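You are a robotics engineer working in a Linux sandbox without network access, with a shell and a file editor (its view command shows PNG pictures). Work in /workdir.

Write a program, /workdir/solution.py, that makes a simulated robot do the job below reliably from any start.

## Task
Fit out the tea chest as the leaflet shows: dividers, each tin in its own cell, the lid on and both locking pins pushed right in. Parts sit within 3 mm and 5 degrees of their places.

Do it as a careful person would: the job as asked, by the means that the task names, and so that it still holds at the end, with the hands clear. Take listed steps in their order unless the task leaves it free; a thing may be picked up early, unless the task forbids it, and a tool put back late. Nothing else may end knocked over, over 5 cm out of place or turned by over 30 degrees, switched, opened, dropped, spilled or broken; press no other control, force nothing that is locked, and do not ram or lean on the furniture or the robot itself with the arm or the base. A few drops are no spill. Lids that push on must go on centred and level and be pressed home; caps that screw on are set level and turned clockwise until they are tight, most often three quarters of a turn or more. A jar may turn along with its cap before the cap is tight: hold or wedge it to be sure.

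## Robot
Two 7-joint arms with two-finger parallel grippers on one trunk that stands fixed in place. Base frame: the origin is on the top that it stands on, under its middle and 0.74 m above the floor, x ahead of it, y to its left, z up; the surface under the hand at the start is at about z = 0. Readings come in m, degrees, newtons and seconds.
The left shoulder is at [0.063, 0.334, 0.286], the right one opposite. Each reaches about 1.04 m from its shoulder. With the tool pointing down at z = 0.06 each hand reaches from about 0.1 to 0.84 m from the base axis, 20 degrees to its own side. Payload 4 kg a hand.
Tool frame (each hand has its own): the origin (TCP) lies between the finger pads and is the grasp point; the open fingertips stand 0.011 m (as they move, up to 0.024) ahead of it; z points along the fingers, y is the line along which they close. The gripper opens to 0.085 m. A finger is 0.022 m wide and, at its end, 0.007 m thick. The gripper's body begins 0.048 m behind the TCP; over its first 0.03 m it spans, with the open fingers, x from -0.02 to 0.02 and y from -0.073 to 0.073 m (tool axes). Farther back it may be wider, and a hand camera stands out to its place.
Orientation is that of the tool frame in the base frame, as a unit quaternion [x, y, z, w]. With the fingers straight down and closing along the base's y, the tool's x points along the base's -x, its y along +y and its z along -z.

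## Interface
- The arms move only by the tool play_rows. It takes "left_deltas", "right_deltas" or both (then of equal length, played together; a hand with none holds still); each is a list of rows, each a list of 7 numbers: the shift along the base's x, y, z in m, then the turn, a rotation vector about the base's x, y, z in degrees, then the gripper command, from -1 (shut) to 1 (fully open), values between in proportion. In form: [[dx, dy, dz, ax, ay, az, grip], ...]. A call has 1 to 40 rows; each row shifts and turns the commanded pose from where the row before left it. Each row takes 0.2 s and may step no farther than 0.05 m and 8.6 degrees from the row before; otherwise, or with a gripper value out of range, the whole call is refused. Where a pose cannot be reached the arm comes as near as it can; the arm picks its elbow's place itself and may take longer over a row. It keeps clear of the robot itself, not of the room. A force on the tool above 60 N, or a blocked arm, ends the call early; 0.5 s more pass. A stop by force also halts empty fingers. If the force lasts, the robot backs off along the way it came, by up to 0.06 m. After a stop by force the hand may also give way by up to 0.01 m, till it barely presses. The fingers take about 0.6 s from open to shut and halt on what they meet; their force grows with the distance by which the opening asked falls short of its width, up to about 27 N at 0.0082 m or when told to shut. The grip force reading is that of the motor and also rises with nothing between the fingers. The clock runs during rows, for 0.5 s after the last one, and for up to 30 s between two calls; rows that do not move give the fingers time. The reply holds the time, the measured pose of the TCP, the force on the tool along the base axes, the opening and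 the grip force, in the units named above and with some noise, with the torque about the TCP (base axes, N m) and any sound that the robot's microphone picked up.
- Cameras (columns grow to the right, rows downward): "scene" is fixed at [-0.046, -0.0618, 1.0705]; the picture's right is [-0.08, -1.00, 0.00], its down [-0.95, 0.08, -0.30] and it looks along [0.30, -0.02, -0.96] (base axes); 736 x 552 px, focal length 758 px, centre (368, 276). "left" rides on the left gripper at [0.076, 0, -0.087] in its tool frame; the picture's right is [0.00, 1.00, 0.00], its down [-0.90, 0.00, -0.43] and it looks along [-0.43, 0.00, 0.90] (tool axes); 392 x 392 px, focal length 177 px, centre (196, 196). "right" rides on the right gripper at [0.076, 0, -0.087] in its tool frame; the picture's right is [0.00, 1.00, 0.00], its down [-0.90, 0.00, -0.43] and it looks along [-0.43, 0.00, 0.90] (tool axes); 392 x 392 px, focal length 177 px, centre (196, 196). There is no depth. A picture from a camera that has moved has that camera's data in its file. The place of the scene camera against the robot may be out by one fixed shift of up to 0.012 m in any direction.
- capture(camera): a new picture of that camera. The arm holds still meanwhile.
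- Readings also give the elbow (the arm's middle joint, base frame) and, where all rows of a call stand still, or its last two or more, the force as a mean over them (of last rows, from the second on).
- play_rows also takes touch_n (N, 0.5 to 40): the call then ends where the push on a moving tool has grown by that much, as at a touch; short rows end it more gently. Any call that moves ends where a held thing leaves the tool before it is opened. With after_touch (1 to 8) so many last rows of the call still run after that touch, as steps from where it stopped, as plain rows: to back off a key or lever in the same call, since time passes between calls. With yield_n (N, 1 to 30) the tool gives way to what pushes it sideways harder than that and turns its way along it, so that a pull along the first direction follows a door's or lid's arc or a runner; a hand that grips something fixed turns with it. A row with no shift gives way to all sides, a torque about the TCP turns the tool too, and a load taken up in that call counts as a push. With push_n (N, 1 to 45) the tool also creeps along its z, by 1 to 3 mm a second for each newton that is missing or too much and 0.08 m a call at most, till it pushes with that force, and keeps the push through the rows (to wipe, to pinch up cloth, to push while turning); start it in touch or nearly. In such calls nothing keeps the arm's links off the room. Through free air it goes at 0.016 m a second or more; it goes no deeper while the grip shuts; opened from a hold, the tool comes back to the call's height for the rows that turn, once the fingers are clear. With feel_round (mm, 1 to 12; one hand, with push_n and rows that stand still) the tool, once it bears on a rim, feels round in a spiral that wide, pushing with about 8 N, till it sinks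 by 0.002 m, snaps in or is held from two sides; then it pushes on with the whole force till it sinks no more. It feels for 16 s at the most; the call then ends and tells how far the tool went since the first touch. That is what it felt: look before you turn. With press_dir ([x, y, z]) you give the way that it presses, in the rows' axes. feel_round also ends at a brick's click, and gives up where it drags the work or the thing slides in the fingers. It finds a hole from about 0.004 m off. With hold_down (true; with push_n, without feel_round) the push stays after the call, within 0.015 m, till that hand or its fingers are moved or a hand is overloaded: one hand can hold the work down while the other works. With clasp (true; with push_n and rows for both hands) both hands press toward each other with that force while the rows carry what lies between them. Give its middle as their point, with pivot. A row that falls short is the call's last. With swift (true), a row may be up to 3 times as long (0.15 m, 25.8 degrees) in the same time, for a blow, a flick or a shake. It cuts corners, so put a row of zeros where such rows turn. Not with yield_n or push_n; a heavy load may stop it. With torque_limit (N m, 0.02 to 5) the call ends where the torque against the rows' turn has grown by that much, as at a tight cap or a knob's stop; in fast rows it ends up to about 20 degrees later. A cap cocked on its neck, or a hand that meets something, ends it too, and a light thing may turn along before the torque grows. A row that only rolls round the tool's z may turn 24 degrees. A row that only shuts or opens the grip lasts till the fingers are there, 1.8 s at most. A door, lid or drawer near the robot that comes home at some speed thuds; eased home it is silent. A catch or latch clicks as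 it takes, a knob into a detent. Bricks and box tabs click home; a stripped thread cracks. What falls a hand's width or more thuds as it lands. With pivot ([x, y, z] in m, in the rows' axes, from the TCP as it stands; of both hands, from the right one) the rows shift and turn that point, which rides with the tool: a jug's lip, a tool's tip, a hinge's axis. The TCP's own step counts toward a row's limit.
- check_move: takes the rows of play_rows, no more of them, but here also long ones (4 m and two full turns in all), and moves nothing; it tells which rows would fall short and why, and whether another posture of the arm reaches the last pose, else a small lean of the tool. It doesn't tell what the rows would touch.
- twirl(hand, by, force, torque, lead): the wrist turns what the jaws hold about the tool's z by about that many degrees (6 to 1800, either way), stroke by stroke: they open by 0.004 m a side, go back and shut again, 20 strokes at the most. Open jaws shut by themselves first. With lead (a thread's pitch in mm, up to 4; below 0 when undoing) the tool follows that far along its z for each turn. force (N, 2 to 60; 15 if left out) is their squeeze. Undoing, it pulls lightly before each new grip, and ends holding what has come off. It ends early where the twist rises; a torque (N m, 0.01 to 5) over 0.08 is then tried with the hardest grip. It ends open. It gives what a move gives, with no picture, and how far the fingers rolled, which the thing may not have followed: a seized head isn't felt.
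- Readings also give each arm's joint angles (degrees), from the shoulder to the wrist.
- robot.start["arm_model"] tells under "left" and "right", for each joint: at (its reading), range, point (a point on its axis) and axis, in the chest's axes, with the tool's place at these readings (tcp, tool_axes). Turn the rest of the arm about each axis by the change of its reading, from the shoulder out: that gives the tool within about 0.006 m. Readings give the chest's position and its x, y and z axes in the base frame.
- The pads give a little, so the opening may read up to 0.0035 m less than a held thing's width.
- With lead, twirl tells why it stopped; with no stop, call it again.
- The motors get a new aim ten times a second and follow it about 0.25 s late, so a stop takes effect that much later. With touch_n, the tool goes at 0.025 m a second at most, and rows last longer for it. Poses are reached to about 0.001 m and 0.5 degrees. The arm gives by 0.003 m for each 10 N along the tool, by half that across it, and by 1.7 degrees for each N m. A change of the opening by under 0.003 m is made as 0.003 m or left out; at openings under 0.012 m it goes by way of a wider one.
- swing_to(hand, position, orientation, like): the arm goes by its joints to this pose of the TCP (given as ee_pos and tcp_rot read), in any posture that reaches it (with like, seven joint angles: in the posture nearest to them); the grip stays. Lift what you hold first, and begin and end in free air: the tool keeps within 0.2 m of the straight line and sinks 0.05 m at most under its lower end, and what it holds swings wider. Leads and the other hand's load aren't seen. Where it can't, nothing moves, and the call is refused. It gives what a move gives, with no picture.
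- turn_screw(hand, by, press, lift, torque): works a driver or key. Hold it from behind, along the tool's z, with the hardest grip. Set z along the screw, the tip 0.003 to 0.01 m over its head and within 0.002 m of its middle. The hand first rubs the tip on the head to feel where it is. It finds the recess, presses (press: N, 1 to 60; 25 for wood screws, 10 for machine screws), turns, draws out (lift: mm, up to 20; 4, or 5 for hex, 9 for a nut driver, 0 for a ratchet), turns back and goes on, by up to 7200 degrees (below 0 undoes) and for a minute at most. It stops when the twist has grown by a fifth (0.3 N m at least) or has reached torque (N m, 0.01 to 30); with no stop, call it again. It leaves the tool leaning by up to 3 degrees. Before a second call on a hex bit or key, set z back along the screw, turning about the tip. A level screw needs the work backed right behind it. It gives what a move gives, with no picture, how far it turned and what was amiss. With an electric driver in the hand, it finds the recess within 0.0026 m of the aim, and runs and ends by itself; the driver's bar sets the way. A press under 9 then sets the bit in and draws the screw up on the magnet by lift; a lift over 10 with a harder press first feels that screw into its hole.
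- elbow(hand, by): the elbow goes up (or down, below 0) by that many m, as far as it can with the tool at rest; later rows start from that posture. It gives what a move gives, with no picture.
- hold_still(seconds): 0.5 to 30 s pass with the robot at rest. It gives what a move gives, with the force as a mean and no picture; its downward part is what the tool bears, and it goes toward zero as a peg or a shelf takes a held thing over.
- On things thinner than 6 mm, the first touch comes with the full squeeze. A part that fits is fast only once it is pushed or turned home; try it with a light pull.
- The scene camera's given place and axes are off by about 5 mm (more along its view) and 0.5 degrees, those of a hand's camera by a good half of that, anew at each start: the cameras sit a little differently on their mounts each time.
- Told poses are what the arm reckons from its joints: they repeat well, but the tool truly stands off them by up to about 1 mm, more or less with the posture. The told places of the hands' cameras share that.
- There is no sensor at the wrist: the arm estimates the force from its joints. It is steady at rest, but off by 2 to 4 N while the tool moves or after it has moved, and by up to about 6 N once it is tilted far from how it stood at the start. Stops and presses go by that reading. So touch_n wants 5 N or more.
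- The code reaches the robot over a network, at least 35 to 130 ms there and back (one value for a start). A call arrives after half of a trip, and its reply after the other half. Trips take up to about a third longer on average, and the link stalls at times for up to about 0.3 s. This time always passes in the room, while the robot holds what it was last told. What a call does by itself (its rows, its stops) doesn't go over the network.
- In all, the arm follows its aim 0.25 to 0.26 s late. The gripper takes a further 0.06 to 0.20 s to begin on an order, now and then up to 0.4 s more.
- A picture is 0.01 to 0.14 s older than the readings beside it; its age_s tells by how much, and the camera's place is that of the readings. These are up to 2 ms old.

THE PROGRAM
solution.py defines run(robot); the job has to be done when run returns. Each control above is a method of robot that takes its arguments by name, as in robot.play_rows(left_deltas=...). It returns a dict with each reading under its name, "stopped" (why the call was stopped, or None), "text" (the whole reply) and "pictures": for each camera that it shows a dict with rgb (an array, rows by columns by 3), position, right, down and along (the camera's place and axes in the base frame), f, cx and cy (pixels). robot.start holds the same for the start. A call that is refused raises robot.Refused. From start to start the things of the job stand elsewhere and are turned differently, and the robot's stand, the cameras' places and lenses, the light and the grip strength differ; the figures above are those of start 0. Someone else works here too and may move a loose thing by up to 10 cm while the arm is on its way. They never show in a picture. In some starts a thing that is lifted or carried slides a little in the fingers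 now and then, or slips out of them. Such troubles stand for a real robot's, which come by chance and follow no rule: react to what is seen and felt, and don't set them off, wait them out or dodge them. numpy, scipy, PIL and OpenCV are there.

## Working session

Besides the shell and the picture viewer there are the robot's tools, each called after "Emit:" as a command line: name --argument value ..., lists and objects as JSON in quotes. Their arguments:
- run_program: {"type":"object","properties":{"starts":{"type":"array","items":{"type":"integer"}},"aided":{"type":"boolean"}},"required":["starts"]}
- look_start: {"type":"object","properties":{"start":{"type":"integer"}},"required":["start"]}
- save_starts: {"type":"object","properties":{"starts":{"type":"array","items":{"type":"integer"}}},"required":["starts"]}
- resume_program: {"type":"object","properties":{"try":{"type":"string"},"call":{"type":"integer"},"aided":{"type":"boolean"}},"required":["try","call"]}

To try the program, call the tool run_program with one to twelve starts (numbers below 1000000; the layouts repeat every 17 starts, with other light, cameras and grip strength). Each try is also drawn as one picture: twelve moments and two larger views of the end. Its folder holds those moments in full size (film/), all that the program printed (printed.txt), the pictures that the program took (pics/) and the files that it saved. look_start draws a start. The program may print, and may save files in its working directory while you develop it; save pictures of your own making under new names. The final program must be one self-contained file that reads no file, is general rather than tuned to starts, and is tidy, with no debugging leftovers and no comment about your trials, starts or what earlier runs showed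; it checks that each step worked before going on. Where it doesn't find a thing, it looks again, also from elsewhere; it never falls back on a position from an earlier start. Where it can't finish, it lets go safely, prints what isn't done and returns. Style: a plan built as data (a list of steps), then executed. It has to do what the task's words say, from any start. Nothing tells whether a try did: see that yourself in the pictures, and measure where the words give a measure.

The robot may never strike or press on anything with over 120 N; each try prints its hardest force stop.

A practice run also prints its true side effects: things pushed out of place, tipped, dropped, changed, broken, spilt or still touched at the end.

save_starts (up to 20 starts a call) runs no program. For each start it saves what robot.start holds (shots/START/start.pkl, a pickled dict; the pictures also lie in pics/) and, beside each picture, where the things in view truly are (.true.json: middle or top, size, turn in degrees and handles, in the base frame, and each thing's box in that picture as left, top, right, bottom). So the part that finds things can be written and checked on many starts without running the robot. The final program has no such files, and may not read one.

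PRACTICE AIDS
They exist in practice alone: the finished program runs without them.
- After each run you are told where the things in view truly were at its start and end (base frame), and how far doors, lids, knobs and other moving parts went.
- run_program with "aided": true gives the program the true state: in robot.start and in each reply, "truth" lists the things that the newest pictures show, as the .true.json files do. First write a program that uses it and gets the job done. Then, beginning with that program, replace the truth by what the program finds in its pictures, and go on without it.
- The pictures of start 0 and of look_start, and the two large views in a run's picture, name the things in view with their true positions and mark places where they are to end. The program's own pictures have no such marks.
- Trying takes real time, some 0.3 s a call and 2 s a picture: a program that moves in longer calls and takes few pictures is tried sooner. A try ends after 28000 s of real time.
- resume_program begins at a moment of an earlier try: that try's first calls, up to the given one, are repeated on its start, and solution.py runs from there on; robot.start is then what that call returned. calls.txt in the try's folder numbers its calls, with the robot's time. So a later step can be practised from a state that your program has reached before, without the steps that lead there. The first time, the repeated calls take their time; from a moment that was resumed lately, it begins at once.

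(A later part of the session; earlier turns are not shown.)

```bash
cd /workdir; cat src/a_head.py src/b_geom.py src/c_hand.py src/d1_shapes.py
```

```text
"""Fits out the tea chest: four dividers, nine tins, the lid and two locking pins.

All places come from the hand cameras. One arm works while the other is parked overhead.
Lengths are in metres and angles in degrees unless a name or comment says otherwise.
"""
from collections import namedtuple
from contextlib import suppress
from copy import copy
from functools import lru_cache
from itertools import islice, product
from typing import NamedTuple

import cv2
import numpy as np
from scipy.sparse import csr_matrix
from scipy.spatial.transform import Rotation

MM = 0.001
EX, EY, EZ = np.eye(3)
CORNERS = np.array(list(product((-1, 1), repeat=3)))
HANDS = ("left", "right")


class Setback(Exception):
    """An attempt went wrong in a way that a fresh look and another attempt may mend."""


# ---------------------------------------------------------------- geometry

def unit(v):
    v = np.asarray(v, float)
    return v / (np.linalg.norm(v, axis=-1, keepdims=True) + 1e-12)


def turn(axis, degrees):
    return Rotation.from_rotvec(unit(axis) * np.radians(degrees)).as_matrix()


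def pose(p=(0, 0, 0), R=np.eye(3)):
    p, R = np.asarray(p, float), np.asarray(R, float)
    T = np.zeros(np.broadcast_shapes(p.shape[:-1], R.shape[:-2]) + (4, 4))
    T[..., :3, :3], T[..., :3, 3], T[..., 3, 3] = R, p, 1
    return T


def inv(T):
    Rt = np.swapaxes(T[..., :3, :3], -1, -2)
    return pose(-(Rt @ T[..., :3, 3:])[..., 0], Rt)


def apply(T, points):
    """Points moved by one pose, or by each pose of a stack."""
    shift = T[..., None, :3, 3] if np.ndim(points) > 1 else T[..., :3, 3]
    return np.asarray(points, float) @ np.swapaxes(T[..., :3, :3], -1, -2) + shift


def twist(x):
    """The pose made of a shift x[:3] and a rotation vector x[3:] in radians."""
    x = np.array(x, float)
    return pose(x[..., :3], Rotation.from_rotvec(x[..., 3:]).as_matrix())


def untwist(T):
    return np.concatenate([T[..., :3, 3], Rotation.from_matrix(T[..., :3, :3]).as_rotvec()], -1)


def apart(A, B):
    """The distance and the angle between two poses."""
    x = untwist(inv(A) @ B)
    return np.linalg.norm(x[..., :3], axis=-1), np.degrees(np.linalg.norm(x[..., 3:], axis=-1))


def raised(T, height):
    return pose(np.multiply.outer(height, EZ)) @ T


def tilt(T):
    """How far the fingers at a tool pose point away from straight down."""
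    return np.degrees(np.arccos(np.clip(-T[..., 2, 2], -1, 1)))


def nearest(poses, T):
    """Of some poses, the one that is turned most like T."""
    return poses[apart(T, poses)[1].argmin()]


def heading(T):
    return np.degrees(np.arctan2(T[1, 0], T[0, 0]))


def levelled(T, z):
    return pose([T[0, 3], T[1, 3], z], turn(EZ, heading(T)))


def downward(yaw):
    """The tool's rotation with the fingers straight down."""
    return turn(EZ, yaw) @ np.diag([-1.0, 1.0, -1.0])


Box = namedtuple("Box", "T half radius", defaults=(0.0,))


def block(lo, hi, scale=MM):
    lo, hi = np.multiply(lo, scale), np.multiply(hi, scale)
    return Box(pose((lo + hi) / 2), np.abs(hi - lo) / 2)


def capsule(a, b, radius):
    axis = np.subtract(b, a)
    R = Rotation.align_vectors([unit(axis)], [EZ])[0].as_matrix()
    return Box(pose(np.add(a, b) / 2, R), EZ * np.linalg.norm(axis) / 2, radius)


def moved(T, boxes):
    return [Box(T @ box.T, box.half, box.radius) for box in boxes]


def distance(box, points):
    d = np.abs((points - box.T[:3, 3]) @ box.T[:3, :3]) - box.half
    outside = np.maximum(d, 0)
    return np.sqrt(np.einsum("...i,...i", outside, outside)) + np.minimum(d.max(-1), 0) - box.radius


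def least_distance(boxes, points):
    least = np.full(len(points), np.inf)
    for box in boxes:
        np.minimum(least, distance(box, points), out=least)
    return least


def clearance(centres, radii, boxes, enough=0.04):
    """For each set of balls in centres[..., n, 3], the least room that the boxes leave it."""
    least = np.full(centres.shape[:-2], enough)
    flat = centres.reshape(-1, *centres.shape[-2:])
    lo, hi = flat.min(0), flat.max(0)
    reach = np.linalg.norm(hi - lo, axis=1) / 2 + radii + enough
    for box in boxes:
        near = distance(box, (lo + hi) / 2) < reach
        if near.any():
            least = np.minimum(least, (distance(box, centres[..., near, :]) - radii[near]).min(-1))
    return least


def hidden(points, eye, boxes, shrink=0.2 * MM):
    """Which points have a box between them and the eye."""
    result = np.zeros(points.shape[:-1], bool)
    for box in boxes:
        start = (points - box.T[:3, 3]) @ box.T[:3, :3]
        ray = (eye - points) @ box.T[:3, :3] + 1e-12
        half = box.half + box.radius - shrink
        a, b = (-half - start) / ray, (half - start) / ray
        enter, leave = np.minimum(a, b).max(-1), np.maximum(a, b).min(-1)
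        result |= (leave > np.maximum(enter, 0)) & (enter < 1)
    return result


def lowest(T, balls):
    """The height of the lowest point of a body made of balls, at one pose or at each of a stack."""
    return (T[..., 2, :3] @ balls[:, :3].T - balls[:, 3]).min(-1) + T[..., 2, 3]


def skin(boxes, step):
    """Balls of no radius over the surfaces of the boxes."""
    balls = []
    for box in boxes:
        half = box.half + box.radius
        grid = np.array(list(product(*[np.linspace(-h, h, 2 + int(2 * h / step)) for h in half])))
        grid = apply(box.T, grid[np.isclose(np.abs(grid), half).any(1)])
        balls.append(np.c_[grid, np.zeros(len(grid))])
    return np.vstack(balls)


# ---------------------------------------------------------------- the robot's body

FULL_GAP = 85 * MM
PALM = [block((-20, -75, -105), (20, 75, -28)), block((40, -45, -175), (103, 45, -80)),
        capsule((0, 0, -0.12), (0, 0, -0.31), 0.046)]
MAST = [capsule((0, 0, 0), (0, 0, 0.06), 0.048), block((-110, -28, 75), (78, 28, 118)),
        capsule((0, 0, 0.1), (-0.15, -0.02, 0.71), 0.025), capsule((-0.12, -0.06, 0.82), (-0.12, 0.04, 0.82), 0.08)]


def fingertip(gap):
    """How far the fingertips stand ahead of the TCP at this opening."""
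    link = 56.5 * MM
    return 11 * MM + 0.913 * (np.sqrt(link ** 2 - (gap / 2 - 5 * MM) ** 2) - np.sqrt(link ** 2 - (37.5 * MM) ** 2))


def finger_boxes(gap):
    """Pads and finger backs in the tool frame."""
    y, z = gap / 2 / MM, fingertip(gap) / MM
    return [box for s in (1, -1) for box in (block((-11, s * y, z - 37.5), (11, s * (y + 7), z)),
                                             block((-7.5, s * (y + 7), z - 40), (7.5, s * (y + 14), z - 6)))]


@lru_cache(maxsize=None)
def linkage_balls(gap_mm):
    """Balls (x, y, z, radius) that fill the hand behind its fingers, in the tool frame."""
    y, z, shut = gap_mm / 2, fingertip(gap_mm * MM) / MM, 1 - gap_mm / 85
    knuckle, joint = np.array([y + 7.5, z - 44]), np.array([y + 26, z - 50])
    crank = np.array([62 + 12 * shut - 17 * shut ** 2, -92 + 24 * shut])
    links = [(knuckle, joint, 4, (-7, 7), 7.5), (joint, crank, 6, (-7, 7), 8),
             (knuckle, (12.7, -83), 7, (-13, 0, 13), 7), ((0, -68), (20, -70), 3, (-5, 5), 17),
             ((0, -95), (25, -95), 2, (-8, 8), 28), ((0, -158), (30, -158), 3, (40, 62), 19)]
    balls = [(x, s * p[0], p[1], r) for a, b, n, xs, r in links
             for p in np.linspace(a, b, n) for x in xs for s in (1, -1)]
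    balls += [(0, 0, back, 43) for back in range(-125, -311, -23)]
    balls += [(79, 0, -102, 24), (50, 0, -118, 14)]
    return np.array(balls) * MM


@lru_cache(maxsize=None)
def _hand_balls(gap_mm):
    return np.vstack([skin(finger_boxes(gap_mm * MM), 5.6 * MM), linkage_balls(gap_mm)])


def hand_balls(gap):
    return _hand_balls(int(round(gap / MM)))


def room_for(poses, balls, boxes, enough=0.04):
    """The clearance of a body made of balls at each of the poses."""
    poses = np.asarray(poses)
    if poses.ndim == 2:
        return float(room_for(poses[None], balls, boxes, enough)[0])
    parts = [clearance(apply(poses[i:i + 64], balls[:, :3]), balls[:, 3], boxes, enough)
             for i in range(0, len(poses), 64)]
    return np.concatenate(parts) if parts else np.zeros(0)


# ---------------------------------------------------------------- what the parts look like

Colour = namedtuple("Colour", "hue spread saturation value")
COLOURS = {
    "red": Colour(2, 12, (0.3, 2), (0.25, 9)), "orange": Colour(21, 8, (0.58, 2), (0.4, 9)),
    "yellow": Colour(48, 8, (0.58, 2), (0.3, 9)), "green": Colour(113, 19, (0.24, 2), (0.15, 9)),
    "blue": Colour(221, 16, (0.33, 2), (0.25, 9)), "purple": Colour(270, 22, (0.2, 2), (0.15, 9)),
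    "pink": Colour(338, 14, (0.18, 0.52), (0.25, 9)), "black": Colour(0, 999, (-1, 0.4), (-1, 0.42)),
    "white": Colour(0, 999, (-1, 0.16), (0.42, 9)), "walnut": Colour(21, 12, (0.22, 2), (-1, 0.85)),
    "maple": Colour(39, 10, (0.17, 0.68), (0.3, 9)), "ivory": Colour(40, 35, (0.04, 0.35), (0.6, 9)),
    "brass": Colour(46, 9, (0.5, 2), (0.25, 9)), "mat": Colour(148, 17, (0.17, 2), (0.15, 9)),
}

Edges = namedtuple("Edges", "points tangents faces smooth lengths")
Shape = namedtuple("Shape", "edges solids hull middle symmetries rests girth")
ALONG_X = pose(R=np.array([EY, EZ, EX]).T)
ALONG_Y = pose(R=np.array([EX, EZ, -EY]).T)


def rectangle(x, y, rounding=0.0):
    angles = np.radians([0, 30, 60, 90] if rounding else [0])
    corner = np.c_[np.cos(angles), np.sin(angles)] * rounding + (x - rounding, y - rounding)
    return np.vstack([corner, corner[::-1] * (-1, 1), -corner, corner[::-1] * (1, -1)])


def circle(radius):
    angles = np.radians(np.arange(0, 360, 20))
    return radius * np.c_[np.cos(angles), np.sin(angles)]


def mirrored(half):
    return np.vstack([half, np.array(half[::-1]) * (-1, 1)])


def prism(outline, lo, hi, step, frame=np.eye(4), rims=(-1, 1), hollow=False):
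    """Rows of samples along the edges of a prism, given in mm with an anticlockwise outline.

    A row holds the point, the tangent, the normals of the two faces that meet there, whether
    they meet smoothly (so that only a silhouette shows) and the length that the sample stands for.
    """
    corners = np.c_[outline, np.zeros(len(outline))]
    ends = np.roll(corners, -1, 0)
    sides = np.cross(unit(ends - corners), EZ) * (-1 if hollow else 1)
    lines = []
    for a, b, side, before in zip(corners, ends, sides, np.roll(sides, 1, 0)):
        lines.append((a + lo * EZ, a + hi * EZ, side, before, side @ before > 0.8))
        for rim in rims:
            z = (hi if rim > 0 else lo) * EZ
            lines.append((a + z, b + z, side, EZ if hollow else rim * EZ, False))
    rows, R = [], frame[:3, :3]
    for a, b, one, other, smooth in lines:
        length = np.linalg.norm(b - a)
        count = max(1, round(length / step))
        for t in (np.arange(count) + 0.5) / count:
            rows.append([*apply(frame, (a + t * (b - a)) * MM), *R @ unit(b - a), *R @ one, *R @ other,
                         smooth, length / count * MM])
    return np.array(rows)


def make_shape(prisms, solids, symmetries, rests, girth):
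    """Rests are the ways the shape may lie on the plane z = 0; girth is about half its width."""
    rows = np.vstack(prisms)
    rows = rows[np.random.default_rng(0).permutation(len(rows))]
    edges = Edges(rows[:, :3], rows[:, 3:6], rows[:, 6:12].reshape(-1, 2, 3), rows[:, 12] > 0, rows[:, 13])
    lying = [pose(-EZ * (edges.points @ R[2]).min(), R) for R in rests]
    return Shape(edges, solids, skin(solids, 12 * MM), edges.points.mean(0), pose(R=symmetries), np.array(lying),
                 girth * MM)


def patch(half_length, lines, normal):
    """Points with their normal, on lines along x that pass through the given (y, z)."""
    return np.array([[x * MM, y * MM, z * MM, *normal] for y, z in lines
                     for x in np.linspace(-half_length, half_length, 12)])


LEVEL, HALF_TURN = np.eye(3), turn(EZ, 180)
CHEST_RIM, CHEST_FLOOR, LID_SEAT, LID_HEIGHT, KNOB_TOP = 56.5, 10, 40, 41.5, 69
LID_HALF = np.array([78.3, 93.3])
HOLE_HEIGHT = 8.3
TIN_HALF = np.array([23.5, 18.5, 31.5])
PIN_HEAD, PIN_SHANK = 15, 13


def make_chest():
    quarter = np.array([(65, 24.5), (68, 24.5), (68, 30.5), (65, 30.5), (65, 80),
                        (25.5, 80), (25.5, 83), (19.5, 83), (19.5, 80)])
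    half = mirrored(quarter)
    walls = [block((sx * x0, sy * y0, 0), (sx * x, sy * y, z))
             for x, y, z in ((72, 87, CHEST_RIM), (78.5, 93.5, 38))
             for sx, sy, x0, y0 in ((1, 1, 68, -y), (-1, 1, 68, -y), (1, 1, -x, 83), (1, -1, -x, 83))]
    prisms = [prism(rectangle(78.5, 93.5), 0, 38, 8), prism(rectangle(72, 87), 38, CHEST_RIM, 6, rims=[1]),
              prism(np.vstack([half, -half]), CHEST_RIM - 6, CHEST_RIM, 7, rims=[1], hollow=True)]
    return make_shape(prisms, walls + [block((-72, -87, 0), (72, 87, CHEST_FLOOR))], [LEVEL, HALF_TURN], [LEVEL], 60)


def make_divider(half_length, slot, slots_up):
    foot = [(half_length - 1.5, -20), (half_length, -13), (half_length, 20)]
    if slots_up:
        half = foot + [(slot + 5.6, 20), (slot + 3, 15), (slot + 3, 0), (slot - 3, 0), (slot - 3, 20)]
    else:
        half = [(slot - 4.5, -20), (slot - 2.7, -15), (slot - 2.7, 0), (slot + 2.7, 0), (slot + 2.7, -15),
                (slot + 4.5, -20)] + foot
    return make_shape([prism(mirrored(half), -2.3, 2.3, 6, ALONG_Y)],
                      [block((-half_length, -2.3, -20), (half_length, 2.3, 20))], [LEVEL, HALF_TURN],
                      [LEVEL, turn(EX, 90), turn(EX, 45), turn(EX, -45)], 12)


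CHEST = make_chest()
LONG_DIVIDER = make_divider(82, 27.5, True)
SHORT_DIVIDER = make_divider(67, 22.5, False)
TIN = make_shape([prism(rectangle(23, 18.2, 5.3), -29.8, 31.2, 5)], [block(-TIN_HALF, TIN_HALF)],
                 [LEVEL, HALF_TURN], [LEVEL] + [turn(axis, a) for axis in (EX, EY) for a in (90, 22, -22, 48, -48)], 15)
TIN_PRINTED = np.vstack([patch(13, [(y, 31) for y in (-2, 0, 2)], EZ)]
                        + [patch(14, [(18.2 * s, z) for z in (-26, -24, -18, -16)], s * EY) for s in (1, -1)])
TIN_PLAIN = np.vstack([patch(13, [(y, -30) for y in (-2, 0, 2)], -EZ), patch(13, [(-11, 31), (11, 31)], EZ)]
                      + [patch(14, [(18.2 * s, z) for z in (26, 24, 18, 16)], s * EY) for s in (1, -1)])
LID = make_shape([prism(rectangle(*LID_HALF), 0, LID_HEIGHT, 7), prism(circle(13), 56, 65, 5, rims=[])],
                 [block((*-LID_HALF, 0), (*LID_HALF, LID_HEIGHT)), block((-12, -12, LID_HEIGHT), (12, 12, KNOB_TOP))],
                 [LEVEL, HALF_TURN], [LEVEL], 60)
PIN = make_shape([prism(circle(6), 0, PIN_HEAD, 2.5, ALONG_X), prism(circle(3), 2 - PIN_SHANK, 0, 2.5, ALONG_X, rims=[]),
                  prism(circle(1), -PIN_SHANK, 0.5 - PIN_SHANK, 2.5, ALONG_X, rims=[-1])],
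                 [block((0, -4.5, -4.5), (PIN_HEAD, 4.5, 4.5)), block((-PIN_SHANK, -0.5, -0.5), (0, 0.5, 0.5))],
                 [turn(EX, roll) for roll in range(-30, 31, 10)], [LEVEL], 5)
```

```bash
cd /workdir; cat src/d2_vision.py
```

```text
# ---------------------------------------------------------------- fitting shapes to pictures

Evidence = namedtuple("Evidence", "owner by_part by_camera offset strength length")
Found = namedtuple("Found", "T support seen")
LOOSE = np.array([0.02, 0.02, 0.02, 0.3, 0.3, 0.3])
ON_ITS_SIDE = np.array([0.02, 0.02, 0.02, 1e-3, 0.05, 0.3])
FLAT = np.array([0.02, 0.02, 1e-4, 2e-4, 2e-4, 0.3])
SEARCH = ((14, 400), (11, 120), (8, 50), (6, 24), (4, 12), (3, 8), (2, 8), (1.5, 8))
POLISH = ((4, 8), (3, 8), (2, 8), (1.5, 8), (1.5, 8))
TAPS = np.linspace(-1.5, 1.5, 19)
FAR = 9.0
SURE = 0.3


def band(values, lo, hi, softness):
    return np.clip(np.minimum(values - lo, hi - values) / softness + 0.5, 0, 1)


def lookup(image, uv, interpolation=cv2.INTER_LINEAR):
    """An image's values at any array of pixel positions."""
    flat = uv.reshape(-1, 2).astype(np.float32)
    padded = np.vstack([flat, np.zeros((1024 - len(flat) % 1024, 2), np.float32)]).reshape(-1, 1024, 2)
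    values = cv2.remap(image, padded, None, interpolation, borderMode=cv2.BORDER_REPLICATE)
    return values.reshape(-1, *image.shape[2:])[:len(flat)].reshape(uv.shape[:-1] + image.shape[2:])


def told_pose(picture):
    axes = np.array([picture[key] for key in ("right", "down", "along")]).T
    return pose(picture["position"], Rotation.from_matrix(axes).as_matrix())


class Camera:
    """A hand camera: how it truly sits against its told place, and its colour cast."""

    def __init__(self, mount):
        self.mount, self.correction = mount, np.eye(4)
        self.greys = []

    def balanced(self, rgb):
        """The picture scaled so that the bare table is about (1, 1, 1)."""
        pixels = cv2.blur(rgb, (3, 3))[::3, ::3].reshape(-1, 3).astype(np.float32)
        brightest = pixels.max(1)
        grey = pixels[(pixels.min(1) > 0.75 * brightest) & (brightest > 80) & (brightest < 250)]
        if len(grey) > len(pixels) / 8 or not self.greys:
            self.greys.append(np.median(grey if len(grey) else pixels, 0))
        return rgb.astype(np.float32) / np.median(self.greys, 0).astype(np.float32)


class View:
    """One picture, with the furniture and the parts of the robot that stood in its way."""

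    def __init__(self, picture, camera, tool, gap, blockers):
        self.told, self.camera, self.tool, self.gap = told_pose(picture), camera, tool, gap
        self.blockers = blockers + moved(tool, finger_boxes(gap))
        self.f, self.centre = picture["f"], np.array([picture["cx"], picture["cy"]]) - 0.5
        self.rgb = camera.balanced(np.asarray(picture["rgb"]))
        self.size = np.array(self.rgb.shape[1::-1])
        self.hsv = cv2.cvtColor(cv2.GaussianBlur(self.rgb, (0, 0), 0.8), cv2.COLOR_RGB2HSV)
        self.slopes, self.backdrop = {}, None

    @property
    def T(self):
        return self.told @ self.camera.correction

    def bearing(self, point):
        """The direction from a point to the camera."""
        return unit(self.T[:3, 3] - point)

    def pixels(self, local):
        return self.f * local[..., :2] / np.maximum(local[..., 2:], 1e-3) + self.centre

    def project(self, points):
        local = apply(inv(self.T), points)
        return self.pixels(local), local[..., 2]

    def likeness(self, colour):
        """How well each pixel suits a colour, from 0 to 1."""
        hue, spread, saturation, value = COLOURS[colour]
        h, s, v = cv2.split(self.hsv)
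        return (band((h - hue + 180) % 360 - 180, -spread, spread, 6) * band(s, *saturation, 0.08)
                * band(v, *value, 0.12))

    def slope(self, blur):
        """The colour gradient's products xx, xy and yy, in units of the picture's grain."""
        if blur not in self.slopes:
            smooth = np.sqrt(self.rgb + 0.05)
            smooth = cv2.GaussianBlur(cv2.medianBlur(smooth, 5) if blur > 1 else smooth, (0, 0), blur)
            gx, gy = (cv2.Sobel(smooth, -1, *order, ksize=1) for order in ((1, 0), (0, 1)))
            products = np.dstack([(gx * gx).sum(2), (gx * gy).sum(2), (gy * gy).sum(2)])
            self.slopes[blur] = products / np.median(products[..., 0] + products[..., 2])
        return self.slopes[blur]

    def draw_depths(self, depths, boxes):
        for box in moved(inv(self.T), boxes):
            half = box.half + box.radius * 0.9
            corners = apply(box.T, CORNERS * half)
            if corners[:, 2].max() < 0.02:
                continue
            uv = self.pixels(corners)
            (u0, v0), (u1, v1) = np.clip([uv.min(0), uv.max(0) + 2], 0, self.size).astype(int)
            u, v = ((np.arange(a, b) - c) / self.f for a, b, c in zip((u0, v0), (u1, v1), self.centre))
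            enter, leave = np.float32(0), np.float32(np.inf)
            for axis, h in zip(box.T[:3, :3].T, half):
                ray = np.add.outer(np.float32(v * axis[1]), np.float32(u * axis[0] + axis[2] + 1e-9))
                a, b = np.float32(axis @ box.T[:3, 3] - h) / ray, np.float32(axis @ box.T[:3, 3] + h) / ray
                enter, leave = np.maximum(enter, np.minimum(a, b)), np.minimum(leave, np.maximum(a, b))
            patch = depths[v0:v1, u0:u1]
            np.minimum(patch, enter, out=patch, where=(leave > enter) & (enter > 0))
        return depths

    def depths(self, boxes):
        """The depth of the nearest known thing at each pixel, with a small margin round each."""
        if self.backdrop is None:
            self.backdrop = self.draw_depths(np.full(self.size[::-1], FAR, np.float32), self.blockers)
            balls = linkage_balls(round(self.gap / MM))
            for (u, v), z, radius in zip(*self.project(apply(self.tool, balls[:, :3])), balls[:, 3]):
                if z > 0.03 and radius < 0.02:
                    cv2.circle(self.backdrop, (int(u), int(v)), int(self.f * radius / z), 0, -1)
        return cv2.erode(self.draw_depths(self.backdrop.copy(), boxes), np.ones((3, 3), np.uint8))

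    def shows(self, uv, depth, depths):
        inside = (depth > 0.02) & (uv > 3).all(-1) & (uv < self.size - 4).all(-1)
        return inside & (lookup(depths, uv, cv2.INTER_NEAREST) > depth - 3 * MM)


class Sight:
    """A view made ready for finding one colour among known things."""

    def __init__(self, view, colour, boxes):
        self.view, self.depths, self.likeness = view, view.depths(boxes), view.likeness(colour)
        self.layers = {}

    def layer(self, blur):
        if blur not in self.layers:
            self.layers[blur] = np.dstack([self.view.slope(blur), cv2.GaussianBlur(self.likeness, (0, 0), blur)])
        return self.layers[blur]

    def evidence(self, shape, poses, reach):
        """For each edge sample in sight, how far off the best picture edge lies within reach pixels."""
        view = self.view
        count = max(70, len(shape.edges.points) * 8 // max(8, len(poses)))
        points, tangents, faces, smooth, lengths = (column[:count] for column in shape.edges)
        relative = inv(view.T) @ poses
        eyes = inv(relative)[:, :3, 3]
        facing = np.einsum("hi,mki->hmk", eyes, faces) > np.einsum("mi,mki->mk", points, faces)
        outline = facing[..., 0] != facing[..., 1]
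        owner, k = np.nonzero(outline | (facing[..., 0] & ~smooth))
        R = relative[owner, :3, :3]
        local = np.einsum("nij,nj->ni", R, points[k]) + relative[owner, :3, 3]
        uv = view.pixels(local)
        ok = view.shows(uv, local[:, 2], self.depths)
        if len(shape.solids) > 1:
            ok &= ~hidden(points[k], eyes[owner], shape.solids)
        owner, k, R, local, uv = owner[ok], k[ok], R[ok], local[ok], uv[ok]

        across = np.cross(tangents[k], unit(eyes[owner] - points[k]))
        length = lengths[k] * np.linalg.norm(across, axis=1) * view.f / local[:, 2] * len(shape.edges.points) / len(points)
        across = unit(across) * np.where(np.einsum("ni,nki->n", across, faces[k]) < 0, -1, 1)[:, None]
        seen_across = np.einsum("nij,nj->ni", R, across)
        normal = unit(seen_across[:, :2])
        gain = view.f / (local[:, 2:] * np.linalg.norm(seen_across[:, :2], axis=1, keepdims=True) + 1e-9)
        offset, strength = self.best_edge(uv, normal, outline[owner, k], reach)
        return Evidence(owner, gain * np.c_[across, np.cross(points[k], across)],
                        -gain * np.c_[seen_across, np.cross(local, seen_across)], offset, strength, length)

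    def best_edge(self, uv, normal, outline, reach):
        """Searches along each outward normal for an edge with the part's colour on its inner side."""
        span = max(reach, 3)
        taps = (TAPS * span).astype(np.float32)
        layer = self.layer(0.8 if reach < 5 else 1.3 if reach < 10 else 2.0)
        xx, xy, yy, likeness = np.moveaxis(lookup(layer, uv[:, None] + taps[:, None] * normal[:, None]), -1, 0)
        nx, ny = normal.T[:, :, None].astype(np.float32)
        power = (nx * nx * xx + 2 * nx * ny * xy + ny * ny * yy)
        clean = np.maximum(0, 3 * power - 2 * (xx + yy))[:, 3:-3]
        inner, outer = likeness[:, :-6], likeness[:, 6:]
        suits = np.where(outline[:, None], inner * (1 - 0.55 * outer), 0.45 * np.minimum(inner, outer))
        peak = (power[:, 3:-3] >= power[:, 2:-4]) & (power[:, 3:-3] > power[:, 4:-2])
        response = peak * clean / (clean + 6) * (0.12 + 0.88 * suits)
        best = (response * np.exp(-0.5 * (taps[3:-3] / (0.7 * reach)) ** 2)).argmax(1)
        each = np.arange(len(uv))
        a, b, c = (np.sqrt(np.maximum(power[each, best + i], 0)) for i in (2, 3, 4))
        nudge = np.clip(0.5 * (a - c) / np.minimum(a - 2 * b + c, -1e-6), -0.5, 0.5)
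        return taps[best + 3] + nudge * (taps[1] - taps[0]), response[each, best]


def trust(evidence, reach):
    return evidence.length * evidence.strength / (1 + (2.5 * evidence.offset / reach) ** 2) / reach ** 2


def fit(shape, poses, sights, stages=POLISH, freedom=LOOSE):
    """Draws each pose onto the edges in the pictures, and returns the best ones in order.

    A stage is (reach in pixels, poses kept). Freedom tells how far a pose may stray, along and
    about the shape's own axes, or is the matrix of that prior.
    """
    poses = np.array(poses).reshape(-1, 4, 4)
    strayed = np.zeros((len(poses), 6))
    prior = np.diag(freedom ** -2.0) if freedom.ndim == 1 else freedom
    for reach, keep in stages:
        found = Evidence(*map(np.concatenate, zip(*[sight.evidence(shape, poses, reach) for sight in sights])))
        total = csr_matrix((np.ones(len(found.owner)), (found.owner, np.arange(len(found.owner)))),
                           (len(poses), len(found.owner)))
        J, weighted = found.by_part, found.by_part * trust(found, reach)[:, None]
        normal = (total @ (weighted[:, :, None] * J[:, None, :]).reshape(-1, 36)).reshape(-1, 6, 6) + prior
        step = np.linalg.solve(normal, (total @ (weighted * found.offset[:, None]) - strayed @ prior)[..., None])[..., 0]
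        left = found.offset - np.einsum("ni,ni->n", J, step[found.owner])
        seen = total @ found.length
        support = total @ (found.length * found.strength * np.exp(-0.5 * (left / (0.3 * reach + 0.3)) ** 2))
        support = support / (seen + 0.15 * seen.max() + 1e-9) * 1.15
        order = np.argsort(-support)[:keep]
        poses, strayed = (poses @ twist(step))[order], (strayed + step)[order]
    return [Found(*values) for values in zip(poses, support[order], seen[order])]


def weight(found):
    """The length of edge that speaks for a fit, less what would be matched by chance."""
    return (found.support - 0.15) * found.seen


def calibrate(camera, shape, T, sights):
    """Corrects a camera's mount from views all round a level shape; returns the shape's pose."""
    prior = np.diag(np.r_[FLAT, 0.003, 0.003, 0.007, [0.006] * 3] ** -2.0)
    strayed = np.r_[np.zeros(6), untwist(camera.correction)]
    for reach in (9, 7, 5, 4, 3, 2, 2, 1.5, 1.5):
        found = Evidence(*map(np.concatenate, zip(*[sight.evidence(shape, T[None], reach) for sight in sights])))
        J = np.c_[found.by_part, found.by_camera]
        weighted = J * trust(found, reach)[:, None]
        step = np.linalg.solve(weighted.T @ J + prior, weighted.T @ found.offset - prior @ strayed)
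        strayed += step
        T, camera.correction = T @ twist(step[:6]), camera.correction @ twist(step[6:])
    return T


def votes(sights, maps, points, radius):
    """How much each point looks like the middle of a patch of that radius in all of the maps."""
    total, count = np.zeros(len(points)), np.zeros(len(points))
    for sight, image in zip(sights, maps):
        view, table = sight.view, cv2.integral(image)
        uv, depth = view.project(points)
        ok = view.shows(uv, depth - radius, sight.depths)
        means = []
        for scale in (1, 3):
            half = (scale * radius * view.f / depth[ok])[:, None]
            (u0, v0), (u1, v1) = (np.clip(uv[ok] + 1 + s * half + (s > 0), 0, view.size).astype(int).T for s in (-1, 1))
            means.append((table[v1, u1] - table[v0, u1] - table[v1, u0] + table[v0, u0]) / ((u1 - u0) * (v1 - v0)))
        weight = np.minimum(1, 0.3 / depth[ok]) ** 2
        total[ok] += weight * np.sqrt(np.maximum(0, means[0] - 0.8 * means[1]))
        count[ok] += weight
    return total / (count + 0.4)


def dark_print(sight):
    """Where dark print stands on a pale ground: all that tells a white thing from the table."""
    grey = cv2.GaussianBlur(sight.view.rgb.mean(2), (0, 0), 0.7)
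    ground = cv2.morphologyEx(grey, cv2.MORPH_CLOSE, np.ones((9, 9)))
    pale = cv2.erode(cv2.morphologyEx(sight.likeness, cv2.MORPH_CLOSE, np.ones((3, 3))), np.ones((7, 7)))
    dark = cv2.morphologyEx(cv2.blur(1 - grey / (ground + 0.02), (3, 3)), cv2.MORPH_OPEN, np.ones((3, 3)))
    unexplained = cv2.erode(sight.depths, np.ones((9, 9))) >= FAR
    return unexplained * pale * np.clip(14 * dark - 0.5, 0, 1)


def lettering(T, sights):
    """How much more print shows where a tin at this pose has print than where it is plain."""
    means = []
    for patches in (TIN_PRINTED, TIN_PLAIN):
        points, normals = apply(T, patches[:, :3]), patches[:, 3:] @ T[:3, :3].T
        total, count = 0.0, 3.0
        for sight in sights:
            uv, depth = sight.view.project(points)
            facing = np.einsum("ni,ni->n", normals, sight.view.bearing(points))
            weight = sight.view.shows(uv, depth, sight.depths) * np.clip(facing - 0.25, 0, 1) * (0.2 / depth) ** 2
            xx, _, yy = lookup(sight.view.slope(0.8), uv).T
            total, count = total + weight @ ((xx + yy) / (xx + yy + 12)), count + weight.sum()
        means.append(total / count)
    return means[0] - means[1]


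def peaks(points, scores, spacing, count):
    chosen, scores = [], scores.copy()
    while len(chosen) < count and scores.max() > 0.08:
        chosen.append(points[scores.argmax()])
        scores[np.linalg.norm((points - chosen[-1])[:, :2], axis=1) < spacing] = 0
    return chosen


def guesses(shape, point, ground):
    """Poses of a shape lying in any way with its middle over a point, and level all round it."""
    poses = pose(R=[turn(EZ, yaw) for yaw in range(0, 180, 18)])[:, None] @ shape.rests
    poses[..., :2, 3] += point[:2] - apply(poses, shape.middle)[..., :2]
    ring = pose(np.array([turn(EZ, angle) @ EX * min(0.7 * shape.girth, 0.025) for angle in range(0, 360, 60)]))
    return raised(np.vstack([*poses, *(ring[:, None] @ poses[:, 0])]), ground + 5 * MM)


def settled(shape, T, slack):
    """The pose set square if it lies on a face to within slack degrees, and lifted out of the table."""
    up = T[2, :3]
    face = np.eye(3)[np.abs(up).argmax()] * np.sign(up[np.abs(up).argmax()])
    if up @ face > np.cos(np.radians(slack)):
        T = T @ pose(shape.middle) @ twist([0, 0, 0, *np.cross(face, up)]) @ pose(-shape.middle)
    return raised(T, max(0, -lowest(T, shape.hull)))


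def filled(shape, T, sights):
    """The share of a pose's inside that shows the colour sought."""
    box = shape.solids[0]
    points = apply(T @ box.T, np.random.default_rng(0).uniform(-0.95, 0.95, (150, 3)) * box.half)
    shares = []
    for sight in sights:
        uv, depth = sight.view.project(points)
        shares.append(lookup(sight.likeness, uv[sight.view.shows(uv, depth, sight.depths)]))
    shares = np.concatenate(shares)
    return shares.sum() / (len(shares) + 10)


def colour_share(colour, points, normal, views):
    """The share of some points on a flat face that shows a colour, over the views that face it."""
    shares = [lookup(view.likeness(colour), view.project(points)[0]).mean()
              for view in views if view.bearing(points[0]) @ normal > 0.3]
    return np.mean(shares) if shares else 0.0
```

```bash
cd /workdir; cat src/e_kin.py src/f_arm.py src/g_parts.py
```

```text
# ---------------------------------------------------------------- kinematics

def spin(axis, angles):
    """Rotation matrices about one axis, for an array of angles in radians."""
    K = np.cross(np.eye(3), axis)
    a = np.asarray(angles)[..., None, None]
    return np.eye(3) + np.sin(a) * K + (1 - np.cos(a)) * (K @ K)


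def euler_zyz(R, sign):
    return np.stack([np.arctan2(sign * R[..., 1, 2], sign * R[..., 0, 2]),
                     sign * np.arccos(np.clip(R[..., 2, 2], -1, 1)),
                     np.arctan2(sign * R[..., 2, 1], -sign * R[..., 2, 0])], -1)


class Chain:
    """Forward and inverse kinematics of one arm. Joint angles are in degrees."""

    def __init__(self, model, origin):
        self.limits = np.array(model["range"], float)
        self.axes = unit(model["axis"])
        self.points = np.array(model["point"]) + origin
        rotation = Rotation.from_matrix(np.array(model["tool_axes"]).T).as_matrix()
        self.tool = pose(np.array(model["tcp"]) + origin, rotation)
        self.tool, self.points, self.axes = self.forward(-np.array(model["at"]))
        self.signs = np.sign(self.axes[:, 1] + self.axes[:, 2])
        self.shoulder = np.r_[self.points[0, :2], self.points[1, 2]]
        self.upper, self.fore = np.diff(self.points[[1, 3, 5], 2])
        self.hand = self.tool[2, 3] - self.points[5, 2]

    def forward(self, q):
        """The tool's pose and each joint's point and axis, for any array of postures."""
        q = np.radians(q)
        R = np.broadcast_to(np.eye(3), q.shape[:-1] + (3, 3))
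        t = np.zeros(q.shape[:-1] + (3,))
        points, axes = [], []
        for j in range(7):
            points.append(R @ self.points[j] + t)
            axes.append(R @ self.axes[j])
            R = R @ spin(self.axes[j], q[..., j])
            t = points[-1] - R @ self.points[j]
        T = np.zeros(q.shape[:-1] + (4, 4))
        T[..., :3, :3] = R @ self.tool[:3, :3]
        T[..., :3, 3] = R @ self.tool[:3, 3] + t
        T[..., 3, 3] = 1
        return T, np.stack(points, -2), np.stack(axes, -2)

    def settle(self, q, T, steps=4):
        """The postures nearest to q that reach the poses T, and the distance left."""
        for _ in range(steps):
            now, points, axes = self.forward(q)
            D = T[..., :3, :3] @ np.swapaxes(now[..., :3, :3], -1, -2)
            angle = 0.5 * (D[..., [2, 0, 1], [1, 2, 0]] - D[..., [1, 2, 0], [2, 0, 1]])
            error = np.concatenate([T[..., :3, 3] - now[..., :3, 3], 0.3 * angle], -1)
            Jt = np.concatenate([np.cross(axes, now[..., None, :3, 3] - points), 0.3 * axes], -1)
            gram = np.swapaxes(Jt, -1, -2) @ Jt + 1e-4 * np.eye(6)
            q = q + np.degrees(Jt @ np.linalg.solve(gram, error[..., None]))[..., 0]
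        return q, np.linalg.norm(error, axis=-1)

    def postures(self, T, swivels):
        """Postures for the poses T: one for each elbow swivel and shoulder branch."""
        T = T[..., None, :, :]
        span = T[..., :3, 3] - self.hand * T[..., :3, 2] - self.shoulder
        d = np.clip(np.linalg.norm(span, axis=-1, keepdims=True), 0.15, self.upper + self.fore - 0.002)
        n = unit(span)
        along = (self.upper ** 2 - self.fore ** 2 + d ** 2) / (2 * d)
        up = unit(EZ - n * n[..., 2:])
        psi = np.radians(swivels)[:, None]
        elbow = along * n + np.sqrt(self.upper ** 2 - along ** 2) * (np.cos(psi) * up + np.sin(psi) * np.cross(n, up))
        z, fore = unit(elbow), unit(d * n - elbow)
        y = unit(np.cross(z, fore))
        upper = np.stack([np.cross(y, z), y, z], -1)
        bend = np.arccos(np.clip((z * fore).sum(-1), -1, 1))
        wrist = np.swapaxes(upper @ spin(EY, bend), -1, -2) @ T[..., :3, :3] @ self.tool[:3, :3].T
        q = np.concatenate([np.concatenate([euler_zyz(upper, s), bend[..., None], euler_zyz(wrist, 1)], -1)
                            for s in (1, -1)], -2)
        return np.degrees(q) * self.signs

    def slack(self, q):
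        """Degrees left to the nearest joint limit."""
        return np.minimum(q - self.limits[:, 0], self.limits[:, 1] - q).min(-1)


# ---------------------------------------------------------------- moving one arm

SWIVELS = np.array([0.0, 15, -15, 30, -30, 48, -48])
JOINT_WEIGHTS = np.array([1.0, 1.0, 0.7, 0.7, 0.4, 0.4, 0.25])
PARKED = np.array([0.0, -12, 0, 50, 0, 62, 0])
CLUTTER_TOP, CRUISE = 0.09, 0.106
LINK_RADII = np.array([0.05, 0.05, 0.05, 0.07, 0.048, 0.045, 0.045, 0.062])


class Slipped(Setback):
    """The held part has left the fingers."""


class Arm:
    """One arm: its readings, its plain moves and its routes past the obstacles."""

    def __init__(self, robot, name, readings):
        self.robot, self.name, self.readings = robot, name, readings
        self.chain = Chain(robot.start["arm_model"][name], np.array(robot.start["chest position"]))
        self.side = np.sign(self.chain.shoulder[1])
        self.opening = FULL_GAP
        self.load, self.least_gap = None, 0.0
        shoulder = self.chain.shoulder
        self.column = [capsule(shoulder * (1, 1, 0), shoulder, 0.05), capsule(shoulder - 0.03 * EZ, shoulder, 0.07)]

    def read(self, key):
        return np.array(self.readings[f"{self.name}_{key}"], float)

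    @property
    def q(self):
        return self.read("joint angles")

    @property
    def T(self):
        return pose(self.read("ee_pos"), Rotation.from_quat(self.read("tcp_rot")).as_matrix())

    @property
    def gap(self):
        return float(self.read("finger_gap"))

    @property
    def parked(self):
        return np.r_[(PARKED * self.chain.signs)[:6], self.q[6]]

    def links(self, q):
        points = self.chain.forward(q)[1]
        return self.column + [capsule(points[1], points[3], 0.06), capsule(points[3], points[5], 0.055)]

    def body(self, q):
        """The whole arm in a posture, as an obstacle for the other one."""
        return self.links(q) + moved(self.chain.forward(q)[0], PALM + finger_boxes(self.gap))

    def balls(self):
        """The hand with what it holds, in the tool frame."""
        balls = hand_balls(self.gap)
        return balls if self.load is None else np.vstack([balls, self.load])

    # ---- plain moves

    def call(self, control, **arguments):
        reply = getattr(self.robot, control)(**arguments)
        self.readings.update({key: value for key, value in reply.items() if key.startswith(HANDS)})
        stopped = reply["stopped"]
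        if self.load is not None and (self.gap < self.least_gap or "left the tool" in (stopped or "")):
            self.load = None
            raise Slipped("it slipped out of the fingers")
        return stopped

    def rows(self, shift, rotation, step, turn_step):
        count = int(max(1, np.ceil(np.linalg.norm(shift) / step), np.ceil(np.linalg.norm(rotation) / turn_step)))
        row = [*(np.asarray(shift) / count), *(np.asarray(rotation) / count), 2 * self.opening / FULL_GAP - 1]
        return [[float(value) for value in row] for _ in range(count)]

    def play(self, rows, **guards):
        for i in range(0, len(rows), 40):
            stopped = self.call("play_rows", **{f"{self.name}_deltas": rows[i:i + 40]}, **guards)
            if stopped:
                return stopped
        return None

    def shift(self, shift, rotation=(0, 0, 0), step=0.02, **guards):
        """A straight move by so much. Returns why it was stopped, if it was."""
        return self.play(self.rows(shift, rotation, step, 5.0), **guards)

    def way_to(self, T):
        now = self.T
        return T[:3, 3] - now[:3, 3], Rotation.from_matrix(T[:3, :3] @ now[:3, :3].T).as_rotvec(degrees=True)

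    def move(self, T, step=0.02, **guards):
        return self.shift(*self.way_to(T), step=step, **guards)

    def go(self, T, step=0.02, **guards):
        """A straight move through what should be free air, repeated until the tool is there."""
        for _ in range(4):
            stopped = self.move(T, step, **guards)
            if stopped:
                raise Setback(f"the {self.name} hand met something")
            length, angle = apart(self.T, T)
            if length < 0.25 * MM and angle < 0.2:
                return
        if length > 2 * MM or angle > 1.5:
            raise Setback(f"the {self.name} hand fell short of its aim")

    def rise(self):
        """Lifts the hand straight up until it is over everything on the table."""
        height = CRUISE - lowest(self.T, self.balls())
        if height > 2 * MM:
            self.shift(height * EZ)

    def set_gap(self, gap):
        self.opening = float(np.clip(gap, 0, FULL_GAP))
        return self.play(self.rows(np.zeros(3), np.zeros(3), 1, 1) * 2)

    def swing(self, q):
        T = self.chain.forward(q)[0]
        return self.call("swing_to", hand=self.name, position=T[:3, 3].tolist(),
                         orientation=Rotation.from_matrix(T[:3, :3]).as_quat().tolist(), like=q.tolist())

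    # ---- postures and routes

    def link_room(self, q, walls):
        """The clearance of the upper arm and the forearm."""
        points = self.chain.forward(q)[1]
        shoulder, elbow, wrist = (points[..., j, None, :] for j in (1, 3, 5))
        t = np.array([0.25, 0.5, 0.75, 1.0])[:, None]
        fore = elbow + t * (wrist - elbow)
        centres = np.concatenate([shoulder + t * (elbow - shoulder), fore], -2)
        return np.minimum(clearance(centres, LINK_RADII, walls), clearance(fore, LINK_RADII[4:], self.column))

    def postures(self, tracks, walls):
        """For each track of poses, the best posture at its first pose and how awkward the track is.

        The elbow keeps its swivel along a track. A track that cannot be followed costs infinity.
        """
        tracks = np.asarray(tracks)
        q = self.chain.postures(tracks, SWIVELS)
        span = np.linalg.norm(tracks[..., :3, 3] - self.chain.hand * tracks[..., :3, 2] - self.chain.shoulder, axis=-1)
        slack = self.chain.slack(q).min(1)
        fit = (slack > 4) & (np.abs(q[..., 2]) < 125).all(1) & (np.abs(np.diff(q, axis=1)) < 70).all((1, 3))
        fit &= (span < self.chain.upper + self.chain.fore - 0.008).all(1)[:, None]
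        room = np.zeros(fit.shape)
        if fit.any():
            room[fit] = self.link_room(np.swapaxes(q, 1, 2)[fit], walls).min(1)
        wrist_slack = 175 - np.abs(q[..., 6]).max(1)
        cost = (np.maximum(0, 16 - slack) / 12 + np.maximum(0, 30 - wrist_slack) / 30 + (0.04 - room) * 30
                + np.tile(np.abs(SWIVELS), 2) / 60 + np.abs(q[:, 0, :, 2]) / 150
                + np.maximum(0, 15 - q[..., 5].min(1)) / 20)
        cost = np.where(fit & (room > 0.012), cost, np.inf)
        best, each = cost.argmin(1), np.arange(len(tracks))
        return q[each, 0, best], cost[each, best]

    def effort(self, q, start=None):
        return np.linalg.norm((q - (self.q if start is None else start)) * JOINT_WEIGHTS, axis=-1) / 100

    def leg_room(self, a, b, walls, things):
        q = np.linspace(a, b, 3 + int(np.abs((b - a) * np.maximum(JOINT_WEIGHTS, 0.5)).max() / 2))
        hand = room_for(self.chain.forward(q)[0], self.balls(), walls + things + self.column, 0.025)
        return np.minimum(hand, self.link_room(q, walls))

    def detours(self, start, goal):
        yield []
        ends = np.array([start, goal])
        T = self.chain.forward(ends)[0]
        inward = unit((self.chain.shoulder + (0.35, -0.1 * self.side, 0) - T[:, :3, 3]) * (1, 1, 0))
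        for height, pull in ((0.03, 0), (0.07, 0.02), (0.12, 0.06), (0.2, 0.12)):
            high = self.chain.settle(ends, pose(height * EZ + pull * inward) @ T, 8)[0]
            middle = high.mean(0)
            top = self.chain.settle(middle, raised(self.chain.forward(middle)[0], height), 8)[0]
            yield from ([high[0]], [high[1]], [high[0], high[1]], [high[0], top, high[1]])
            for swing, lean, bend in ((0, 5, 95), (35, 10, 90), (60, 10, 85), (15, -5, 70)):
                ready = np.array([-self.side * swing, lean, 0, bend, 0, 80, 0]) * self.chain.signs
                for wrist in (start[6], goal[6]):
                    yield [high[0], np.r_[ready[:6], wrist], high[1]]

    def route(self, goal, walls, things):
        """Postures that lead to the goal with room to spare, or None."""
        start = self.q
        need = [min(0.012, self.leg_room(q, q, walls, things).min() - 2 * MM) for q in (start, goal)]
        for vias in self.detours(start, goal):
            stops = [start, *vias, goal]
            if vias and self.chain.slack(np.array(vias)).min() < 2:
                continue
            needs = [need[0]] + [0.012] * len(vias) + [need[1]]
            if all(self.leg_room(a, b, walls, things).min() > min(m, n)
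                   for a, b, m, n in zip(stops, stops[1:], needs, needs[1:])):
                return stops[1:]
        return None

    def travel(self, goal, walls, things):
        """Swings to a posture. False where there is no route or the robot refuses it."""
        stops = self.route(goal, walls, things)
        if stops is None:
            return False
        for stop in stops:
            start = self.q
            count = 1 + int(np.abs(stop - start)[:6].max() / 65)
            for q in np.linspace(start, stop, count + 1)[1:]:
                try:
                    stopped = self.swing(q)
                except self.robot.Refused:
                    return False
                if stopped:
                    raise Setback(f"the {self.name} arm was stopped on its way: {stopped}")
        return True


# ---------------------------------------------------------------- the parts and the plan

Grip = namedtuple("Grip", "T width cost by_feel")


def pinches(tip, closing, approach, width, cost=0.0, by_feel=False):
    """The tool, either way round, with the ends of its pads on both sides of a point given in mm.

    A grip by feel first sets the fingertips down beside the part to learn the height.
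    """
    place = np.multiply(tip, MM) - approach * fingertip(width * MM)
    return [Grip(pose(place, np.array([np.cross(y, approach), y, approach]).T), width * MM, cost, by_feel)
            for y in (closing, -closing)]


def leaning(closing, angle):
    return turn(closing, angle) @ -EZ


TIN_GRIPS = [grip for closing, width in ((EX, 47), (EY, 37)) for angle in range(-180, 180, 15)
             for height, cost in ((21.5, 0.5), (17.5, 0), (6, 0), (-6, 0), (-17.5, 0.2))
             if abs(angle) < 35 and height > 10 or abs(angle) > 20 and height < 20
             for grip in pinches((0, 0, height), closing, leaning(closing, angle), width, cost)]
DIVIDER_GRIPS = [grip for angle in range(-45, 46, 15) for height, cost in ((4, 0), (9, 0.5))
                 for grip in pinches((0, 0, height), EY, leaning(EY, angle), 4.6, cost)]
LID_GRIPS = [grip for closing in (turn(EZ, yaw) @ EY for yaw in range(0, 180, 30)) for angle in (0, 15, -15)
             for grip in pinches((0, 0, 54), closing, leaning(closing, angle), 26, abs(angle) / 15)]
PIN_GRIPS = [grip._replace(cost=abs(angle) / 5 + 2 * (grip.T[0, 0] < 0)) for angle in (0, 20, -20)
             for grip in pinches((13.5, 0, -2.5), EY, leaning(EY, angle), 12, by_feel=True)]


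class Kind(NamedTuple):
    """How one kind of part is found and fitted. Directions and poses are in its own frame."""
    shape: Shape
    heights: tuple  # at which its middle is sought
    lookalikes: np.ndarray  # poses that a first fit may have mistaken for the right one
    freedom: np.ndarray = LOOSE
    slack: float = 4  # a smaller tilt than this is taken for none
    rival: Shape = None  # another part of the same colour
    holder: list = []  # the rack or cradle that it comes in
    grips: list = []
    openings: tuple = (18 * MM, 9 * MM)  # how much wider than the part the fingers come to it
    way_out: np.ndarray = EZ
    stroke: float = 0.052  # from just outside its place to home
    play: float = 1.3 * MM  # the step of the search for its place
    firm: float = 16  # newtons that press it home
    push_point: tuple = (0, 0, 0)  # for the shut fingertips, in mm


QUARTER_TURNS = pose(R=[LEVEL, turn(EZ, 90)])
THE_CHEST = Kind(CHEST, (0.035,), QUARTER_TURNS, FLAT)
LONG = Kind(LONG_DIVIDER, (0.006, 0.022, 0.04), pose(np.outer(np.arange(-70, 71, 10) * MM, EX)), rival=SHORT_DIVIDER,
            holder=[block((-46, -26, -29), (46, 26, -8))], grips=DIVIDER_GRIPS, play=0.7 * MM, push_point=(0, 0, 20))
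SHORT = LONG._replace(shape=SHORT_DIVIDER, rival=LONG_DIVIDER)
TEA_TIN = Kind(TIN, (0.025, 0.044, 0.062, 0.071), QUARTER_TURNS, grips=TIN_GRIPS, push_point=(0, 0, TIN_HALF[2]))
THE_LID = Kind(LID, (0.04,), QUARTER_TURNS, slack=2, grips=LID_GRIPS, openings=(26 * MM,), stroke=0.04,
               push_point=(0, 0, KNOB_TOP))
LOCKING_PIN = Kind(PIN, (0.006, 0.018), pose(R=[LEVEL, HALF_TURN]), ON_ITS_SIDE, 14,
                   holder=[block((2, -12, -19), (13, 12, -7))], grips=PIN_GRIPS,
                   openings=(7 * MM,), way_out=EX, stroke=0.018, firm=10, push_point=(PIN_HEAD + 11, 0, -7))

Step = namedtuple("Step", "name kind colour place")


def in_chest(x, y, z, yaw):
    """A pose in the chest's frame, from mm: x runs from the brass plate to the back, y to the left."""
    return pose(np.multiply((x, y, z), MM), turn(EZ, yaw))


def tin_step(colour, x, y):
    return Step(f"{colour} tin", TEA_TIN, colour, in_chest(x, y, CHEST_FLOOR + TIN_HALF[2], 90))


# In the leaflet's order. The outer tins of a row go in first, which leaves room for the fingers.
PLAN = [
    Step("back long divider", LONG, "maple", in_chest(22.5, 0, CHEST_FLOOR + 20, 90)),
    Step("front long divider", LONG, "maple", in_chest(-22.5, 0, CHEST_FLOOR + 20, 90)),
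    Step("left short divider", SHORT, "maple", in_chest(0, 27.5, CHEST_FLOOR + 20, 0)),
    Step("right short divider", SHORT, "maple", in_chest(0, -27.5, CHEST_FLOOR + 20, 0)),
    tin_step("red", 45, 55), tin_step("yellow", 45, -55), tin_step("blue", 45, 0),
    tin_step("green", 0, 55), tin_step("orange", 0, -55), tin_step("black", 0, 0),
    tin_step("purple", -45, 55), tin_step("pink", -45, -55), tin_step("white", -45, 0),
    Step("lid", THE_LID, "walnut", in_chest(0, 0, LID_SEAT, 0)),
    Step("left pin", LOCKING_PIN, "ivory", in_chest(0, LID_HALF[1], LID_SEAT + HOLE_HEIGHT, 90)),
    Step("right pin", LOCKING_PIN, "ivory", in_chest(0, -LID_HALF[1], LID_SEAT + HOLE_HEIGHT, -90)),
]


class Part:
    """A thing of the job and where it is believed to be: on the table, in a hand or in the chest."""

    def __init__(self, step):
        self.name, self.kind, self.colour, self.place = step
        self.shape = self.kind.shape
        self.carrier, self.local = None, None

    @property
    def T(self):
        return self.local if self.carrier is None else self.carrier.T @ self.local

    @property
    def middle(self):
        return apply(self.T, self.shape.middle)

    @property
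    def boxes(self):
        return [] if self.local is None else moved(self.T, self.shape.solids)

    def believe(self, T, carrier=None):
        self.carrier, self.local = carrier, T if carrier is None else inv(carrier.T) @ T
```

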